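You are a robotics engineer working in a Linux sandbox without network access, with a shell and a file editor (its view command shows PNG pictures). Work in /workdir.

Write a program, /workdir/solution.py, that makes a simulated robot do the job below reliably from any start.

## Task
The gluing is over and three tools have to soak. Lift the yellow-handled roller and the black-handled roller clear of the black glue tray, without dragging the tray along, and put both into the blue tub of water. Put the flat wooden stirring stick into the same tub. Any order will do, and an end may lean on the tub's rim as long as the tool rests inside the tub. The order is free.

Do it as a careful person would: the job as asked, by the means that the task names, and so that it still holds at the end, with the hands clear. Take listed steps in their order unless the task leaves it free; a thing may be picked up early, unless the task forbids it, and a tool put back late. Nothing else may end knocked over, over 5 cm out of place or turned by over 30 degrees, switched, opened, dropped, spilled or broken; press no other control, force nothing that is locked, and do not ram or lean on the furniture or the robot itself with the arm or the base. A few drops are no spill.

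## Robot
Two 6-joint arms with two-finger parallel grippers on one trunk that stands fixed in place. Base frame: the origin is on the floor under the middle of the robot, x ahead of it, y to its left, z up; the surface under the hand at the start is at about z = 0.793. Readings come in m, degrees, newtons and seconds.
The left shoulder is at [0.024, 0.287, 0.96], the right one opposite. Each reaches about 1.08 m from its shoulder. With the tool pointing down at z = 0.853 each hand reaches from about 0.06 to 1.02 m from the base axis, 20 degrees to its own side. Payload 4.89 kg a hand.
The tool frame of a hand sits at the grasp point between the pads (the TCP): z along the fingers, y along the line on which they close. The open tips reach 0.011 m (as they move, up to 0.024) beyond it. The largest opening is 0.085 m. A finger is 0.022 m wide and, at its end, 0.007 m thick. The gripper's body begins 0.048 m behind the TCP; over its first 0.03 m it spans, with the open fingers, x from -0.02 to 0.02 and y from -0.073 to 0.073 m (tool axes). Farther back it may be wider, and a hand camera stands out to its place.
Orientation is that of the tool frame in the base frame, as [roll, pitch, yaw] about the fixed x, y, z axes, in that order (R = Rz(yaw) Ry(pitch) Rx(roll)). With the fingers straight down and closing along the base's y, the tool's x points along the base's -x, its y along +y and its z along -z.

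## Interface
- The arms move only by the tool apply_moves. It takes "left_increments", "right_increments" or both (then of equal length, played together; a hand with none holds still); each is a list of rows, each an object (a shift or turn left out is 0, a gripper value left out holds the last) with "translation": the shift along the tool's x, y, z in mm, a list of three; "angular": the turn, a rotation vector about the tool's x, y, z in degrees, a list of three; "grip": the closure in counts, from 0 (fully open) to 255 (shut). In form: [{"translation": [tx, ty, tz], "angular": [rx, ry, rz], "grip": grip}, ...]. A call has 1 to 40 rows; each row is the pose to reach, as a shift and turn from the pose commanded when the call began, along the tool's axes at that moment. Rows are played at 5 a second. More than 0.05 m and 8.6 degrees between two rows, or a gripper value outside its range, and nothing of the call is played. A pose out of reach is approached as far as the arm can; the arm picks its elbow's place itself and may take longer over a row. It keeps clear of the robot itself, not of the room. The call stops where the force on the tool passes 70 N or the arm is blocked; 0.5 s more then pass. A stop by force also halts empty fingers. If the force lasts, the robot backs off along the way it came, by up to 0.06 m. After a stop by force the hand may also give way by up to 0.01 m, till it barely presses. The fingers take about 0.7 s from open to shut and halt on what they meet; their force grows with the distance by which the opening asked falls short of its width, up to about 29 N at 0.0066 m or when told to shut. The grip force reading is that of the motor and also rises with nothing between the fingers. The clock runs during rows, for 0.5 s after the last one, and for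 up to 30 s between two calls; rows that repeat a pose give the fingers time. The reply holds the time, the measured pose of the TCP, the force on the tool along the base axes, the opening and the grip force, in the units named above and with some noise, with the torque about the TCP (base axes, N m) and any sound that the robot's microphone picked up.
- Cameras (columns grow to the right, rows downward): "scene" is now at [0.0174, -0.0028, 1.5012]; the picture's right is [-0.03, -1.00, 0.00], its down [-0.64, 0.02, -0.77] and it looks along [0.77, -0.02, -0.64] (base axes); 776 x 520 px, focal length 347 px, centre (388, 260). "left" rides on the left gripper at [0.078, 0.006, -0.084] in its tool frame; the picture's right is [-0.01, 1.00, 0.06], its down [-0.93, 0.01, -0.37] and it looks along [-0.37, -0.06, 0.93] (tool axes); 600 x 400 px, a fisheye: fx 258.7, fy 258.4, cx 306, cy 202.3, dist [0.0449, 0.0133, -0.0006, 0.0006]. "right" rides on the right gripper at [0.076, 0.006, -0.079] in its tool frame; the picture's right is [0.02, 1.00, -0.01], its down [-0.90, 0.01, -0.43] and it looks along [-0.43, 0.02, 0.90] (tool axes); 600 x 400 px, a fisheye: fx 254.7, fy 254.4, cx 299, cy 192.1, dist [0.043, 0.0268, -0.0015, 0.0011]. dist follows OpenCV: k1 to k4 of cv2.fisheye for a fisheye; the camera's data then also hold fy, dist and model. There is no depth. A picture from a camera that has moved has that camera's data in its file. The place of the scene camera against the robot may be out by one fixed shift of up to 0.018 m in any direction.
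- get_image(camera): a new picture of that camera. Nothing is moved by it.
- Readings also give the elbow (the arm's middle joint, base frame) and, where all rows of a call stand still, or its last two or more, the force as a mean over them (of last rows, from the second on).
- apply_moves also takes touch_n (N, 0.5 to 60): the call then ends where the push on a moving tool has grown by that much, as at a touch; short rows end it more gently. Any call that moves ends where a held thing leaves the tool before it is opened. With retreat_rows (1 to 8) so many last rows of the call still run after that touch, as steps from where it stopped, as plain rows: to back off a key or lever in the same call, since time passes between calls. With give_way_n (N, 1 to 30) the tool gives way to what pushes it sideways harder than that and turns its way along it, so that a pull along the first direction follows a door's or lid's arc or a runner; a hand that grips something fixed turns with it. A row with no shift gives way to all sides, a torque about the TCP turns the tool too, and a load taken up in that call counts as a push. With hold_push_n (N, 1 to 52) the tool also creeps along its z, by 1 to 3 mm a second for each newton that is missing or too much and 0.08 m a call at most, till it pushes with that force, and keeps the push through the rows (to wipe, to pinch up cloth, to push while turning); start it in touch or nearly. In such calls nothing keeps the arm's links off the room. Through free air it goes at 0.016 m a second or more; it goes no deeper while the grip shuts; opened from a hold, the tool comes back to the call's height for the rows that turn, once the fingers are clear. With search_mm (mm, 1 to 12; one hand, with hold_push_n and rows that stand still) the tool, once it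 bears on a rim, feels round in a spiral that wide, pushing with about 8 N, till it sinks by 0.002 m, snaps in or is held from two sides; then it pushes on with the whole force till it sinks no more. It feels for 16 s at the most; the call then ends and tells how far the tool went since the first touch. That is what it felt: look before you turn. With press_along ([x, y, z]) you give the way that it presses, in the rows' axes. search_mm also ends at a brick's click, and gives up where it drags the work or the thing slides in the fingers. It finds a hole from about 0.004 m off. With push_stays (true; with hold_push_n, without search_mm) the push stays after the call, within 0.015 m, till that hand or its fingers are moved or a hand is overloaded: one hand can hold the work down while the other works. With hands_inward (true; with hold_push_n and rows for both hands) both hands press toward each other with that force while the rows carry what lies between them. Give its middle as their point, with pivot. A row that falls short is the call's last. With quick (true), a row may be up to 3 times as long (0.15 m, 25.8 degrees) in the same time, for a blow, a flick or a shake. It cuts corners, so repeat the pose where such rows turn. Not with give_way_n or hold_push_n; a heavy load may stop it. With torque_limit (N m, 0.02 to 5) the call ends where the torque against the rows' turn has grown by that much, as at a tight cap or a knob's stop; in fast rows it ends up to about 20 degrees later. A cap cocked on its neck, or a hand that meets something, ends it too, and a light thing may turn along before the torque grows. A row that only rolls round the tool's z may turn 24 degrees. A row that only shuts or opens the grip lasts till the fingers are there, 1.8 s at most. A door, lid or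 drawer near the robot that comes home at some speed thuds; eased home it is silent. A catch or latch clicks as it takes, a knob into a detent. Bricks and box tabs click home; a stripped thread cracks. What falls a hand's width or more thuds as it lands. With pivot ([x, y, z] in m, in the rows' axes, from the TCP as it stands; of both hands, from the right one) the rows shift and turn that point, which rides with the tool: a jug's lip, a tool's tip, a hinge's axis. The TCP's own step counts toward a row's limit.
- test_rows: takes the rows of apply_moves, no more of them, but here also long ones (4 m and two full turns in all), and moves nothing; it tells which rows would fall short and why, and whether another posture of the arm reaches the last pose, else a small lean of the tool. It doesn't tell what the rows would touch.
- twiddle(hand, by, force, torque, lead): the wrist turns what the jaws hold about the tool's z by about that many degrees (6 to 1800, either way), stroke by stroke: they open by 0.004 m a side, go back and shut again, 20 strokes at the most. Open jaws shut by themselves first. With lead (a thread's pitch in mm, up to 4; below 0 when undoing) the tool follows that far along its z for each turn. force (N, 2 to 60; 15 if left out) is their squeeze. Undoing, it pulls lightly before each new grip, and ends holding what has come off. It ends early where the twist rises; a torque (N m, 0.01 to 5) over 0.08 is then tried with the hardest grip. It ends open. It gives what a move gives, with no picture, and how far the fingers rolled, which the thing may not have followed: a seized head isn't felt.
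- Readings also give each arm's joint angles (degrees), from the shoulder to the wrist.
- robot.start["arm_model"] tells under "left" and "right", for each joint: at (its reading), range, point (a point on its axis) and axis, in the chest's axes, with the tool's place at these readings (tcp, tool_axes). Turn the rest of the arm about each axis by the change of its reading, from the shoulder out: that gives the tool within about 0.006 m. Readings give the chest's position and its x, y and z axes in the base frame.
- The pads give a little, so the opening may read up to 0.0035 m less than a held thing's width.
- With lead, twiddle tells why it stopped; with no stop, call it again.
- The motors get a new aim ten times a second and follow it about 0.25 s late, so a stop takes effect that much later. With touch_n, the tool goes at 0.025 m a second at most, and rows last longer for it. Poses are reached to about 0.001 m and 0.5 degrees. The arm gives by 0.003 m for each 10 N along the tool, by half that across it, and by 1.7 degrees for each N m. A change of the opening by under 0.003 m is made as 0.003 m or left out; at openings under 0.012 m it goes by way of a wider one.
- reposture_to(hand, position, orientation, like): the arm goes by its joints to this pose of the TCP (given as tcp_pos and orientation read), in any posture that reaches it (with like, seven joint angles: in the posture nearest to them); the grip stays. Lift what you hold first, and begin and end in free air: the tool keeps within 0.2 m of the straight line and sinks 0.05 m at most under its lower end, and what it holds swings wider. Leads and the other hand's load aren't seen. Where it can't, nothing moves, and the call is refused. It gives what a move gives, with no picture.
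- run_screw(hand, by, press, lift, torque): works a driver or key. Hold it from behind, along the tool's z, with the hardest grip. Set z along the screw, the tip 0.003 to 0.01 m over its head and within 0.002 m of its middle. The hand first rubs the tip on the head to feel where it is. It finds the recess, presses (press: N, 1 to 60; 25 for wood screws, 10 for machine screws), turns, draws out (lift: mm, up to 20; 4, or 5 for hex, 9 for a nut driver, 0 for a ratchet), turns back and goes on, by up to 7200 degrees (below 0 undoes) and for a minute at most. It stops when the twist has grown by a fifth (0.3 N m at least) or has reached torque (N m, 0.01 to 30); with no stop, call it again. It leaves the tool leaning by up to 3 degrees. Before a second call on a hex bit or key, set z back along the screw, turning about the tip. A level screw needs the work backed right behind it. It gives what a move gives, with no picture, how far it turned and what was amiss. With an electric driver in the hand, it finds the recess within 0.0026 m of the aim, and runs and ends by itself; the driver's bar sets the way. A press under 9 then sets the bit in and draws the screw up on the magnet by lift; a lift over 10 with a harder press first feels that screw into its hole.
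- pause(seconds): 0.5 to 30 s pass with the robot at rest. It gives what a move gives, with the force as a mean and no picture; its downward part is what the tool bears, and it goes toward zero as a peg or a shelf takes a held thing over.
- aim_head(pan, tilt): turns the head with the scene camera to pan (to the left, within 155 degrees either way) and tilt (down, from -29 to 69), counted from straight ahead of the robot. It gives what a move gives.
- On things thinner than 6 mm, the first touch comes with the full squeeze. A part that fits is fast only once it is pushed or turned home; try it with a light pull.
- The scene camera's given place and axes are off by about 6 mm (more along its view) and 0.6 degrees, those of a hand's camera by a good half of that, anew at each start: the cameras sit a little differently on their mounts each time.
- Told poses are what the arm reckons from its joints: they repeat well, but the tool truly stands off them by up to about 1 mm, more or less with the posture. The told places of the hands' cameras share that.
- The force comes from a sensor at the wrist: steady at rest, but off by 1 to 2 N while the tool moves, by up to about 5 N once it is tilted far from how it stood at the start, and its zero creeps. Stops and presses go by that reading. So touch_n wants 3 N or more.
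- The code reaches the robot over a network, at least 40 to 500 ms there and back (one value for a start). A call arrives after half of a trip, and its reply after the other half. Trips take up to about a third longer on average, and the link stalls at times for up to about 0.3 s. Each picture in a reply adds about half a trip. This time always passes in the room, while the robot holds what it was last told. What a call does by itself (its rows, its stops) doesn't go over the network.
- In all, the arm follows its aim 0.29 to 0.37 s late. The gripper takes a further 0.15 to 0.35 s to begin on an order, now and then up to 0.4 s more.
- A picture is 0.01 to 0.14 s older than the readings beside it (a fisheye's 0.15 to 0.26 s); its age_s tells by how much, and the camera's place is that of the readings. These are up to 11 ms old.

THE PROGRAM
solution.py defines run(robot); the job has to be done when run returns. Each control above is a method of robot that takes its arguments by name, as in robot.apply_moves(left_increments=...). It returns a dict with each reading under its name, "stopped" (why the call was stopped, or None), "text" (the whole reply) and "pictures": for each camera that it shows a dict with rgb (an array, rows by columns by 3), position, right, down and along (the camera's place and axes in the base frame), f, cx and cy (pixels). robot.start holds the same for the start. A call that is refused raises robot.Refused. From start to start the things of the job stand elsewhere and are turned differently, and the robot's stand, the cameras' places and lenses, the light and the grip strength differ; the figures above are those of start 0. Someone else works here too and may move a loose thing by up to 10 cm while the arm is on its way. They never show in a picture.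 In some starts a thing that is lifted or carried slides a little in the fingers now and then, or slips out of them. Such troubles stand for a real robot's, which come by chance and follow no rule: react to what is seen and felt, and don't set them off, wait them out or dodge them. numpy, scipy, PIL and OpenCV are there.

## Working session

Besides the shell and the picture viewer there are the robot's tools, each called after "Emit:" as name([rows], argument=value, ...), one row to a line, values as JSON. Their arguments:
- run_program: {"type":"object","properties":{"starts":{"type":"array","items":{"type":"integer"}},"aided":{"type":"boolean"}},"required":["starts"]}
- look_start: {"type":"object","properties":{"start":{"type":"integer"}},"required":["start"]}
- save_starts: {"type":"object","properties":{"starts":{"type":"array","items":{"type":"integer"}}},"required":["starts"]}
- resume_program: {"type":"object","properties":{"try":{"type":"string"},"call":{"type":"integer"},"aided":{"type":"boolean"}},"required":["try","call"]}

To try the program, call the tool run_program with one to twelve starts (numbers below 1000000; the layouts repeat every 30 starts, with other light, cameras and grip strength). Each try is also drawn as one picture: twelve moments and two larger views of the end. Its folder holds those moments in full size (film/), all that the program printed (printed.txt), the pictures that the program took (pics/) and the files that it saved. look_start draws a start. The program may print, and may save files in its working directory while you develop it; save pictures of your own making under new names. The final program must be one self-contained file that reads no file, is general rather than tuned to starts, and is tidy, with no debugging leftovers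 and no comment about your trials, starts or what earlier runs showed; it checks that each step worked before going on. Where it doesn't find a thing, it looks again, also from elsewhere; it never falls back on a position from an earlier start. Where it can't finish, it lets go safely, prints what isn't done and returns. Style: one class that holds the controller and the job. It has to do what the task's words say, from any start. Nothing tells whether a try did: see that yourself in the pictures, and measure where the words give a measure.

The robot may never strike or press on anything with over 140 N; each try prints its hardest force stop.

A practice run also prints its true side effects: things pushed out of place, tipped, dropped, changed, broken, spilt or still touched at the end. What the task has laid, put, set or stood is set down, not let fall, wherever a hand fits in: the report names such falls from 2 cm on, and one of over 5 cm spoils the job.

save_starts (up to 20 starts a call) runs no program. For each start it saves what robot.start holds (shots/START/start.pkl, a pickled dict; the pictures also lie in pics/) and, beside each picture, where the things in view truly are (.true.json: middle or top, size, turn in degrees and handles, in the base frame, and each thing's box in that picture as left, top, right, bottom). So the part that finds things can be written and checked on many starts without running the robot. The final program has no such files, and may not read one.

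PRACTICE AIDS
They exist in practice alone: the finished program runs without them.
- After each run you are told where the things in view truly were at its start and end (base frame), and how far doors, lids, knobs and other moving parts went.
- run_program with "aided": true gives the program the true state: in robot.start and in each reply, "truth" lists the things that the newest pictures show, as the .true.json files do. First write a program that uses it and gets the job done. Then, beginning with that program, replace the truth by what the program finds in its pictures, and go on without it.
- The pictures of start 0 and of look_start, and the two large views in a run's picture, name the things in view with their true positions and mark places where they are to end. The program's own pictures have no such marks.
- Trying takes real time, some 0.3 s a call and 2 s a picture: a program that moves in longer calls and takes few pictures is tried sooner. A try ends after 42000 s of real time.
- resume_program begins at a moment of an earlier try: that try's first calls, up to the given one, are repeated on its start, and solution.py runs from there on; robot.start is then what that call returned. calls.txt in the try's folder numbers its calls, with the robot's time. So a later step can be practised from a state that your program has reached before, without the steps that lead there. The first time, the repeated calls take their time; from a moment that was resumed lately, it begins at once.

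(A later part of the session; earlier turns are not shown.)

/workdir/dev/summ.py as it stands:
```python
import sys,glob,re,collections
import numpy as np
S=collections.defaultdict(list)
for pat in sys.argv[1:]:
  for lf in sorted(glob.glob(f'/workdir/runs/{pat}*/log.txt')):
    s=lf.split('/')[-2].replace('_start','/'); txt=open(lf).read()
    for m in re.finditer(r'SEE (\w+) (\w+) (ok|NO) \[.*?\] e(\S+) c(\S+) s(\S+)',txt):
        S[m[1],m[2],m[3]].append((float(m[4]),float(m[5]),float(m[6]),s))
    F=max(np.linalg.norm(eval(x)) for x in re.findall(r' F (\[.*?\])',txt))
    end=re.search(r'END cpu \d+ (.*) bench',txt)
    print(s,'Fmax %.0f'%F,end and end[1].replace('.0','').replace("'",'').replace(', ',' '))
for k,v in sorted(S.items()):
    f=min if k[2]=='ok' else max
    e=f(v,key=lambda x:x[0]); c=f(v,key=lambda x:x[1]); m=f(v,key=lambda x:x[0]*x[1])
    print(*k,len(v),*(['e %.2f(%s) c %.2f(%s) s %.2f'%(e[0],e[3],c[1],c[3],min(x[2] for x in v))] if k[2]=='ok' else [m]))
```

Emit:
run_program(starts=[0,4,5,7,9,12,16,17], aided=true)

```text
start 0: the program ran to its end; ended at 484 s after 214 calls; force stops 0; side effects: none; picture: runs/010_start0/film.png
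truly, at the start (base frame, m): yellow glue roller middle [0.868, 0.177, 0.845], turned -88.0 degrees; rinsing tub middle [0.601, -0.088, 0.833], turned -160.0 degrees; black glue roller middle [0.865, 0.271, 0.845], turned -88.0 degrees; stirring stick middle [0.701, -0.463, 0.795], turned -103.0 degrees
truly, at the end (base frame, m): yellow glue roller middle [0.618, -0.045, 0.858], turned 145.0 degrees; rinsing tub middle [0.601, -0.088, 0.833], turned -160.0 degrees; black glue roller middle [0.552, -0.093, 0.865], turned -72.0 degrees; stirring stick middle [0.701, -0.463, 0.795], turned -103.0 degrees; paper scrap middle [0.532, 0.584, 0.796], its own corners [[0.543, 0.595, 0.796], [0.518, 0.59, 0.796], [0.521, 0.573, 0.796], [0.546, 0.578, 0.796]], 100% lying open; rubber stamp middle [0.776, -0.529, 0.832], turned -92.0 degrees; order card middle [0.761, -0.648, 0.793], turned -89.0 degrees; spray bottle trigger middle [0.874, -0.775, 1.018], turned to -0.0 degrees (shut 0.0, open 20.0); cardboard glue board middle [0.789, 0.589, 0.797], turned -92.0 degrees
truly, parts that move: spray bottle trigger turns from 0 (shut) to 20 (open) degrees: -0 at the start, -0 to -0 on the way, -0 at the end; stationery drawer slides from 0 (shut) to 300 (open) mm: 0 at the start, 0 to 0 on the way, 0 at the end; ribbon drawer slides from 0 (shut) to 300 (open) mm: 0 at the start, 0 to 0 on the way, 0 at the end; top drawer unit drawer slides from 0 (shut) to 455 (open) mm: 0 at the start, 0 to 0 on the way, 0 at the end; roller nap turns from 0 (shut) to 360 (open) degrees: -1.6 at the start, -1.6 to -1.6 on the way, -1.6 at the end; roller nap turns from 0 (shut) to 360 (open) degrees: -1.5 at the start, -1.5 to -1.5 on the way, -1.5 at the end; tool drawer slides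 from 0 (shut) to 300 (open) mm: 0 at the start, 0 to 0 on the way, 0 at the end; roller nap turns from 0 (shut) to 360 (open) degrees: -2.1 at the start, -2.1 to -2.1 on the way, -2.1 at the end
Setback: the fingers did not get down beside the stirring stick.
Setback: the fingers did not get down beside the stirring stick.
Setback: the fingers did not get down beside the stirring stick.
Setback: the fingers did not get down beside the stirring stick.
Setback: the fingers did not get down beside the stirring stick.
Setback: the fingers did not get down beside the stirring stick.
Setback: the fingers did not get down beside the stirring stick.
Setback: the fingers did not get down beside the stirring stick.
Not done, not seen in the tub: the stirring stick.

start 4: the program ran to its end; ended at 306 s after 140 calls; force stops 0; side effects: none; picture: runs/010_start4/film.png
truly, at the start (base frame, m): yellow glue roller middle [0.826, 0.209, 0.853], turned -86.0 degrees; rinsing tub middle [0.546, -0.203, 0.84], turned -66.0 degrees; black glue roller middle [0.819, 0.303, 0.853], turned -86.0 degrees; stirring stick middle [0.494, -0.444, 0.802], turned 93.0 degrees
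truly, at the end (base frame, m): yellow glue roller middle [0.495, -0.182, 0.875], turned -108.0 degrees; rinsing tub middle [0.546, -0.203, 0.84], turned -66.0 degrees; black glue roller middle [0.537, -0.168, 0.871], turned -156.0 degrees; stirring stick middle [0.544, -0.186, 0.836], turned 69.0 degrees; paper scrap middle [0.48, 0.607, 0.804], its own corners [[0.491, 0.618, 0.804], [0.466, 0.612, 0.803], [0.47, 0.595, 0.803], [0.495, 0.601, 0.804]], 100% lying open; cardboard glue board middle [0.737, 0.624, 0.805], turned -90.0 degrees; spray bottle trigger middle [0.887, -0.734, 1.026], turned to -0.0 degrees (shut 0.0, open 20.0); order card middle [0.769, -0.613, 0.801], turned -87.0 degrees; rubber stamp middle [0.778, -0.493, 0.839], turned -90.0 degrees
truly, parts that move: spray bottle trigger turns from 0 (shut) to 20 (open) degrees: -0 at the start, -0 to -0 on the way, -0 at the end; stationery drawer slides from 0 (shut) to 300 (open) mm: 0 at the start, 0 to 0 on the way, 0 at the end; ribbon drawer slides from 0 (shut) to 300 (open) mm: 0 at the start, 0 to 0 on the way, 0 at the end; top drawer unit drawer slides from 0 (shut) to 455 (open) mm: 0 at the start, 0 to 0 on the way, 0 at the end; roller nap turns from 0 (shut) to 360 (open) degrees: -1.6 at the start, -1.6 to -1.6 on the way, -1.6 at the end; roller nap turns from 0 (shut) to 360 (open) degrees: -1.5 at the start, -1.5 to -1.5 on the way, -1.5 at the end; tool drawer slides from 0 (shut) to 300 (open) mm: 0 at the start, 0 to 0 on the way, 0 at the end; roller nap turns from 0 (shut) to 360 (open) degrees: -1.1 at the start, -1.1 to -1.1 on the way, -1.1 at the end
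Setback: the yellow-handled roller is not to be seen in the fingers.
All three tools are in the tub.

start 5: the program ran to its end; ended at 82 s after 30 calls; force stops 0; side effects: none; picture: runs/010_start5/film.png
truly, at the start (base frame, m): yellow glue roller middle [0.791, 0.22, 0.843], turned 87.0 degrees; rinsing tub middle [0.494, 0.077, 0.832], turned -98.0 degrees; black glue roller middle [0.801, 0.32, 0.844], turned -103.0 degrees; stirring stick middle [0.448, -0.287, 0.794], turned 116.0 degrees; roller nap middle [0.67, 0.216, 0.838], turned to -1.5 degrees (shut 0.0, open 360.0)
truly, at the end (base frame, m): yellow glue roller middle [0.791, 0.22, 0.843], turned 87.0 degrees; rinsing tub middle [0.494, 0.077, 0.832], turned -98.0 degrees; black glue roller middle [0.801, 0.32, 0.844], turned -103.0 degrees; stirring stick middle [0.448, -0.287, 0.794], turned 116.0 degrees; paper scrap middle [0.432, 0.626, 0.795], its own corners [[0.442, 0.637, 0.795], [0.417, 0.631, 0.795], [0.421, 0.615, 0.795], [0.446, 0.621, 0.795]], 100% lying open; spray bottle trigger middle [0.835, -0.716, 1.017], turned to -0.0 degrees (shut 0.0, open 20.0); cardboard glue board middle [0.689, 0.642, 0.796], turned -90.0 degrees; order card middle [0.717, -0.595, 0.792], turned -87.0 degrees; rubber stamp middle [0.726, -0.475, 0.831], turned -90.0 degrees; order card middle [0.717, -0.73, 0.792], turned -94.0 degrees; tool drawer middle [0.579, 0.56, 0.694], slid to 0.0 (shut 0.0, open 0.3)
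truly, parts that move: roller nap turns from 0 (shut) to 360 (open) degrees: -1.5 at the start, -1.5 to -1.5 on the way, -1.5 at the end; tool drawer slides from 0 (shut) to 300 (open) mm: 0 at the start, 0 to 0 on the way, 0 at the end; spray bottle trigger turns from 0 (shut) to 20 (open) degrees: -0 at the start, -0 to -0 on the way, -0 at the end; stationery drawer slides from 0 (shut) to 300 (open) mm: 0 at the start, 0 to 0 on the way, 0 at the end
Giving up: the tub is not to be seen.
Not done, not seen in the tub: the stirring stick, the black-handled roller, the yellow-handled roller.

start 7: the program ran to its end; ended at 232 s after 111 calls; force stops 0; side effects: none; picture: runs/010_start7/film.png
truly, at the start (base frame, m): yellow glue roller middle [0.798, 0.246, 0.86], turned -96.0 degrees; rinsing tub middle [0.524, 0.011, 0.847], turned -89.0 degrees; black glue roller middle [0.793, 0.328, 0.86], turned -88.0 degrees; stirring stick middle [0.629, -0.339, 0.809], turned -83.0 degrees; plain gift box middle [0.869, -0.261, 0.943], turned -94.0 degrees
truly, at the end (base frame, m): yellow glue roller middle [0.485, 0.051, 0.88], turned -134.0 degrees; rinsing tub middle [0.524, 0.011, 0.847], turned -89.0 degrees; black glue roller middle [0.53, 0.047, 0.877], turned -179.0 degrees; stirring stick middle [0.525, 0.018, 0.836], turned -43.0 degrees; paper scrap middle [0.46, 0.627, 0.81], its own corners [[0.47, 0.638, 0.81], [0.445, 0.633, 0.81], [0.449, 0.616, 0.81], [0.474, 0.622, 0.81]], 100% lying open; spray bottle trigger middle [0.846, -0.72, 1.032], turned to -0.0 degrees (shut 0.0, open 20.0); cardboard glue board middle [0.717, 0.64, 0.811], turned -90.0 degrees; order card middle [0.729, -0.597, 0.807], turned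 -88.0 degrees; rubber stamp middle [0.74, -0.477, 0.846], turned -91.0 degrees; order card middle [0.727, -0.732, 0.807], turned -95.0 degrees
truly, parts that move: tool drawer slides from 0 (shut) to 300 (open) mm: 0 at the start, 0 to 0 on the way, 0 at the end; spray bottle trigger turns from 0 (shut) to 20 (open) degrees: -0 at the start, -0 to -0 on the way, -0 at the end; ribbon drawer slides from 0 (shut) to 300 (open) mm: 0 at the start, 0 to 0 on the way, 0 at the end; stationery drawer slides from 0 (shut) to 300 (open) mm: 0 at the start, 0 to 0 on the way, 0 at the end; top drawer unit drawer slides from 0 (shut) to 455 (open) mm: 0 at the start, 0 to 0 on the way, 0 at the end; roller nap turns from 0 (shut) to 360 (open) degrees: -1.6 at the start, -1.6 to -1.6 on the way, -1.6 at the end; roller nap turns from 0 (shut) to 360 (open) degrees: -1.6 at the start, -1.6 to -1.6 on the way, -1.6 at the end; roller nap turns from 0 (shut) to 360 (open) degrees: -1.2 at the start, -1.2 to -1.2 on the way, -1.2 at the end
All three tools are in the tub.

start 9: the program ran to its end; ended at 29 s after 14 calls; force stops 0; side effects: none; picture: runs/010_start9/film.png
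truly, at the start (base frame, m): yellow glue roller middle [0.805, 0.289, 0.851], turned -87.0 degrees; rinsing tub middle [0.535, 0.229, 0.838], turned 23.0 degrees; black glue roller middle [0.8, 0.382, 0.851], turned -87.0 degrees; stirring stick middle [0.675, -0.173, 0.8], turned 135.0 degrees
truly, at the end (base frame, m): yellow glue roller middle [0.805, 0.289, 0.851], turned -87.0 degrees; rinsing tub middle [0.535, 0.229, 0.838], turned 23.0 degrees; black glue roller middle [0.8, 0.382, 0.851], turned -87.0 degrees; stirring stick middle [0.675, -0.173, 0.8], turned 135.0 degrees; paper scrap middle [0.44, 0.666, 0.802], its own corners [[0.45, 0.677, 0.802], [0.426, 0.67, 0.801], [0.43, 0.654, 0.802], [0.455, 0.661, 0.802]], 100% lying open; cardboard glue board middle [0.696, 0.695, 0.803], turned -87.0 degrees; tool drawer middle [0.591, 0.607, 0.701], slid to 0.0 (shut 0.0, open 0.3); spray bottle trigger middle [0.913, -0.654, 1.024], turned to -0.0 degrees (shut 0.0, open 20.0)
truly, parts that move: tool drawer slides from 0 (shut) to 300 (open) mm: 0 at the start, 0 to 0 on the way, 0 at the end; spray bottle trigger turns from 0 (shut) to 20 (open) degrees: -0 at the start, -0 to -0 on the way, -0 at the end
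Giving up: the right hand did not get where it was sent.
Not done, not seen in the tub: the stirring stick, the black-handled roller, the yellow-handled roller.

start 12: the program ran to its end; ended at 305 s after 147 calls; force stops 0; side effects: none; picture: runs/010_start12/film.png
truly, at the start (base frame, m): yellow glue roller middle [0.794, 0.191, 0.848], turned -91.0 degrees; rinsing tub middle [0.514, -0.146, 0.835], turned -55.0 degrees; black glue roller middle [0.795, 0.285, 0.848], turned -91.0 degrees; stirring stick middle [0.566, -0.425, 0.797], turned -15.0 degrees; plain gift box middle [0.842, -0.309, 0.931], turned -92.0 degrees; orange squeegee middle [0.755, -0.058, 0.798], turned -69.0 degrees; steel spacing ruler middle [0.848, -0.136, 0.796], turned -3.0 degrees; rubber stamp middle [0.709, -0.515, 0.834], turned -92.0 degrees
truly, at the end (base frame, m): yellow glue roller middle [0.46, -0.134, 0.871], turned -95.0 degrees; rinsing tub middle [0.514, -0.146, 0.835], turned -55.0 degrees; black glue roller middle [0.493, -0.116, 0.866], turned -145.0 degrees; stirring stick middle [0.498, -0.141, 0.828], turned -19.0 degrees; paper scrap middle [0.458, 0.597, 0.798], its own corners [[0.469, 0.608, 0.798], [0.444, 0.603, 0.798], [0.447, 0.586, 0.798], [0.473, 0.591, 0.798]], 100% lying open; spray bottle trigger middle [0.809, -0.76, 1.02], turned to -0.0 degrees (shut 0.0, open 20.0); order card middle [0.695, -0.634, 0.795], turned -89.0 degrees; rubber stamp middle [0.709, -0.515, 0.834], turned -92.0 degrees; cardboard glue board middle [0.716, 0.603, 0.8], turned -92.0 degrees; order card middle [0.69, -0.769, 0.795], turned -96.0 degrees; ribbon drawer middle [0.564, -0.549, 0.697], slid to 0.0 (shut 0.0, open 0.3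)
truly, parts that move: spray bottle trigger turns from 0 (shut) to 20 (open) degrees: -0 at the start, -0 to -0 on the way, -0 at the end; ribbon drawer slides from 0 (shut) to 300 (open) mm: 0 at the start, 0 to 0 on the way, 0 at the end; stationery drawer slides from 0 (shut) to 300 (open) mm: 0 at the start, 0 to 0 on the way, 0 at the end; top drawer unit drawer slides from 0 (shut) to 455 (open) mm: 0 at the start, 0 to 0 on the way, 0 at the end; roller nap turns from 0 (shut) to 360 (open) degrees: -1.6 at the start, -1.6 to -1.4 on the way, -1.4 at the end; roller nap turns from 0 (shut) to 360 (open) degrees: -1.5 at the start, -1.5 to -1.5 on the way, -1.5 at the end; tool drawer slides from 0 (shut) to 300 (open) mm: 0 at the start, 0 to 0 on the way, 0 at the end; roller nap turns from 0 (shut) to 360 (open) degrees: -0.7 at the start, -0.7 to -0.7 on the way, -0.7 at the end
Setback: the tub is not to be seen.
Setback: the yellow-handled roller is not to be seen in the fingers.
All three tools are in the tub.

start 16: the program ran to its end; ended at 255 s after 110 calls; force stops 0; side effects: none; picture: runs/010_start16/film.png
truly, at the start (base frame, m): yellow glue roller middle [0.862, 0.159, 0.856], turned -93.0 degrees; rinsing tub middle [0.642, -0.074, 0.843], turned 177.0 degrees; black glue roller middle [0.867, 0.253, 0.856], turned -93.0 degrees; stirring stick middle [0.657, -0.248, 0.805], turned 149.0 degrees; paper scrap middle [0.537, 0.561, 0.807], its own corners [[0.548, 0.571, 0.807], [0.523, 0.567, 0.806], [0.526, 0.55, 0.806], [0.551, 0.555, 0.807]], 100% lying open
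truly, at the end (base frame, m): yellow glue roller middle [0.66, -0.046, 0.866], turned 118.0 degrees; rinsing tub middle [0.642, -0.074, 0.843], turned 177.0 degrees; black glue roller middle [0.606, -0.063, 0.874], turned -92.0 degrees; stirring stick middle [0.623, -0.066, 0.838], turned 135.0 degrees; paper scrap middle [0.537, 0.561, 0.807], its own corners [[0.548, 0.571, 0.807], [0.523, 0.567, 0.806], [0.526, 0.55, 0.806], [0.551, 0.555, 0.807]], 100% lying open; rubber stamp middle [0.773, -0.554, 0.842], turned -93.0 degrees; order card middle [0.757, -0.673, 0.804], turned -90.0 degrees; spray bottle trigger middle [0.869, -0.801, 1.029], turned to -0.0 degrees (shut 0.0, open 20.0)
truly, parts that move: spray bottle trigger turns from 0 (shut) to 20 (open) degrees: -0 at the start, -0 to -0 on the way, -0 at the end; ribbon drawer slides from 0 (shut) to 300 (open) mm: 0 at the start, 0 to 0 on the way, 0 at the end; stationery drawer slides from 0 (shut) to 300 (open) mm: 0 at the start, 0 to 0 on the way, 0 at the end; roller nap turns from 0 (shut) to 360 (open) degrees: -1.5 at the start, -71.5 to 71.8 on the way, 71.8 at the end; top drawer unit drawer slides from 0 (shut) to 455 (open) mm: 0 at the start, 0 to 0 on the way, 0 at the end; roller nap turns from 0 (shut) to 360 (open) degrees: -1.6 at the start, -3.2 to -1.6 on the way, -3.2 at the end; roller nap turns from 0 (shut) to 360 (open) degrees: -1.5 at the start, -1.5 to -1.5 on the way, -1.5 at the end; tool drawer slides from 0 (shut) to 300 (open) mm: 0 at the start, 0 to 0 on the way, 0 at the end
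Giving up: the left hand did not get where it was sent.
Not done, not seen in the tub: the yellow-handled roller.

start 17: the program ran to its end; ended at 33 s after 14 calls; force stops 0; side effects: none; picture: runs/010_start17/film.png
truly, at the start (base frame, m): yellow glue roller middle [0.826, 0.266, 0.858], turned -88.0 degrees; rinsing tub middle [0.547, 0.233, 0.845], turned 63.0 degrees; black glue roller middle [0.823, 0.36, 0.858], turned -88.0 degrees; stirring stick middle [0.692, -0.286, 0.807], turned -7.0 degrees
truly, at the end (base frame, m): yellow glue roller middle [0.826, 0.266, 0.858], turned -88.0 degrees; rinsing tub middle [0.547, 0.233, 0.845], turned 63.0 degrees; black glue roller middle [0.823, 0.36, 0.858], turned -88.0 degrees; stirring stick middle [0.692, -0.286, 0.807], turned -7.0 degrees; paper scrap middle [0.458, 0.636, 0.808], its own corners [[0.468, 0.648, 0.808], [0.444, 0.641, 0.808], [0.448, 0.624, 0.808], [0.473, 0.632, 0.808]], 100% lying open; cardboard glue board middle [0.714, 0.668, 0.81], turned -86.0 degrees; tool drawer middle [0.609, 0.579, 0.707], slid to 0.0 (shut 0.0, open 0.3)
truly, parts that move: tool drawer slides from 0 (shut) to 300 (open) mm: 0 at the start, 0 to 0 on the way, 0 at the end; roller nap turns from 0 (shut) to 360 (open) degrees: -1.5 at the start, -1.5 to -1.5 on the way, -1.5 at the end
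Giving up: the right hand did not get where it was sent.
Not done, not seen in the tub: the stirring stick, the black-handled roller, the yellow-handled roller.
```

```bash
cd /workdir/dev; python3 summ.py 010
```

```text
010/0 Fmax 3 {black: [-110 21 3 1 15 10] yellow: [86 67 3 -140 14 17]}
010/12 Fmax 6 {black: [-99 10 10 2 15 12] yellow: [-95 -73 3 44 15 -24] stick: [-37 -26 -51 37 2 0]}
010/16 Fmax 6 {black: [-99 17 3 1 15 6] stick: [-28 1 -54 -48 1 -0]}
010/17 Fmax 2 {}
010/4 Fmax 4 {black: [-98 15 8 2 15 17] yellow: [-94 -72 -1 43 14 -13] stick: [-17 3 -53 136 -0 0]}
010/5 Fmax 2 {}
010/7 Fmax 11 {black: [-99 13 10 4 15 16] yellow: [-95 -74 7 44 15 -5] stick: [-12 -4 -57 45 -8 0]}
010/9 Fmax 1 {}
calibrate fingers ok 16 e 0.84(010/0) c 1.00(010/0) s 1.00
contents black NO 13 (0.51, 0.95, 0.55, '010/4')
contents black ok 15 e 0.86(010/0) c 0.85(010/0) s 0.75
contents stick NO 15 (0.68, 0.4, 1.0, '010/7')
contents stick ok 13 e 0.78(010/4) c 0.84(010/12) s 0.60
contents yellow NO 19 (0.55, 0.99, 0.48, '010/4')
contents yellow ok 9 e 0.68(010/4) c 0.85(010/4) s 0.46
find black ok 5 e 0.78(010/7) c 1.00(010/0) s 1.00
find stick ok 12 e 0.87(010/7) c 1.00(010/0) s 1.00
find tub ok 3 e 0.98(010/5) c 0.98(010/5) s 0.70
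find yellow ok 7 e 0.91(010/4) c 0.95(010/4) s 1.00
inspect_tub tub ok 31 e 0.86(010/7) c 0.82(010/0) s 0.51
refit black ok 10 e 0.73(010/4) c 0.89(010/12) s 0.49
refit stick ok 24 e 0.86(010/0) c 0.97(010/0) s 0.92
refit yellow ok 14 e 0.87(010/16) c 0.82(010/4) s 0.58
survey box ok 5 e 0.87(010/0) c 0.86(010/16) s 0.86
survey tub ok 5 e 0.85(010/0) c 0.96(010/4) s 0.77
watch_load black ok 10 e 0.28(010/0) c 0.86(010/0) s 0.56
watch_load stick ok 8 e 0.57(010/7) c 0.69(010/7) s 0.78
watch_load tub NO 1 (0.26, 0.78, 0.4, '010/12')
watch_load tub ok 31 e 0.38(010/12) c 0.59(010/4) s 0.39
watch_load yellow NO 2 (0.34, 0.35, 0.63, '010/4')
watch_load yellow ok 14 e 0.28(010/4) c 0.51(010/4) s 0.58
```

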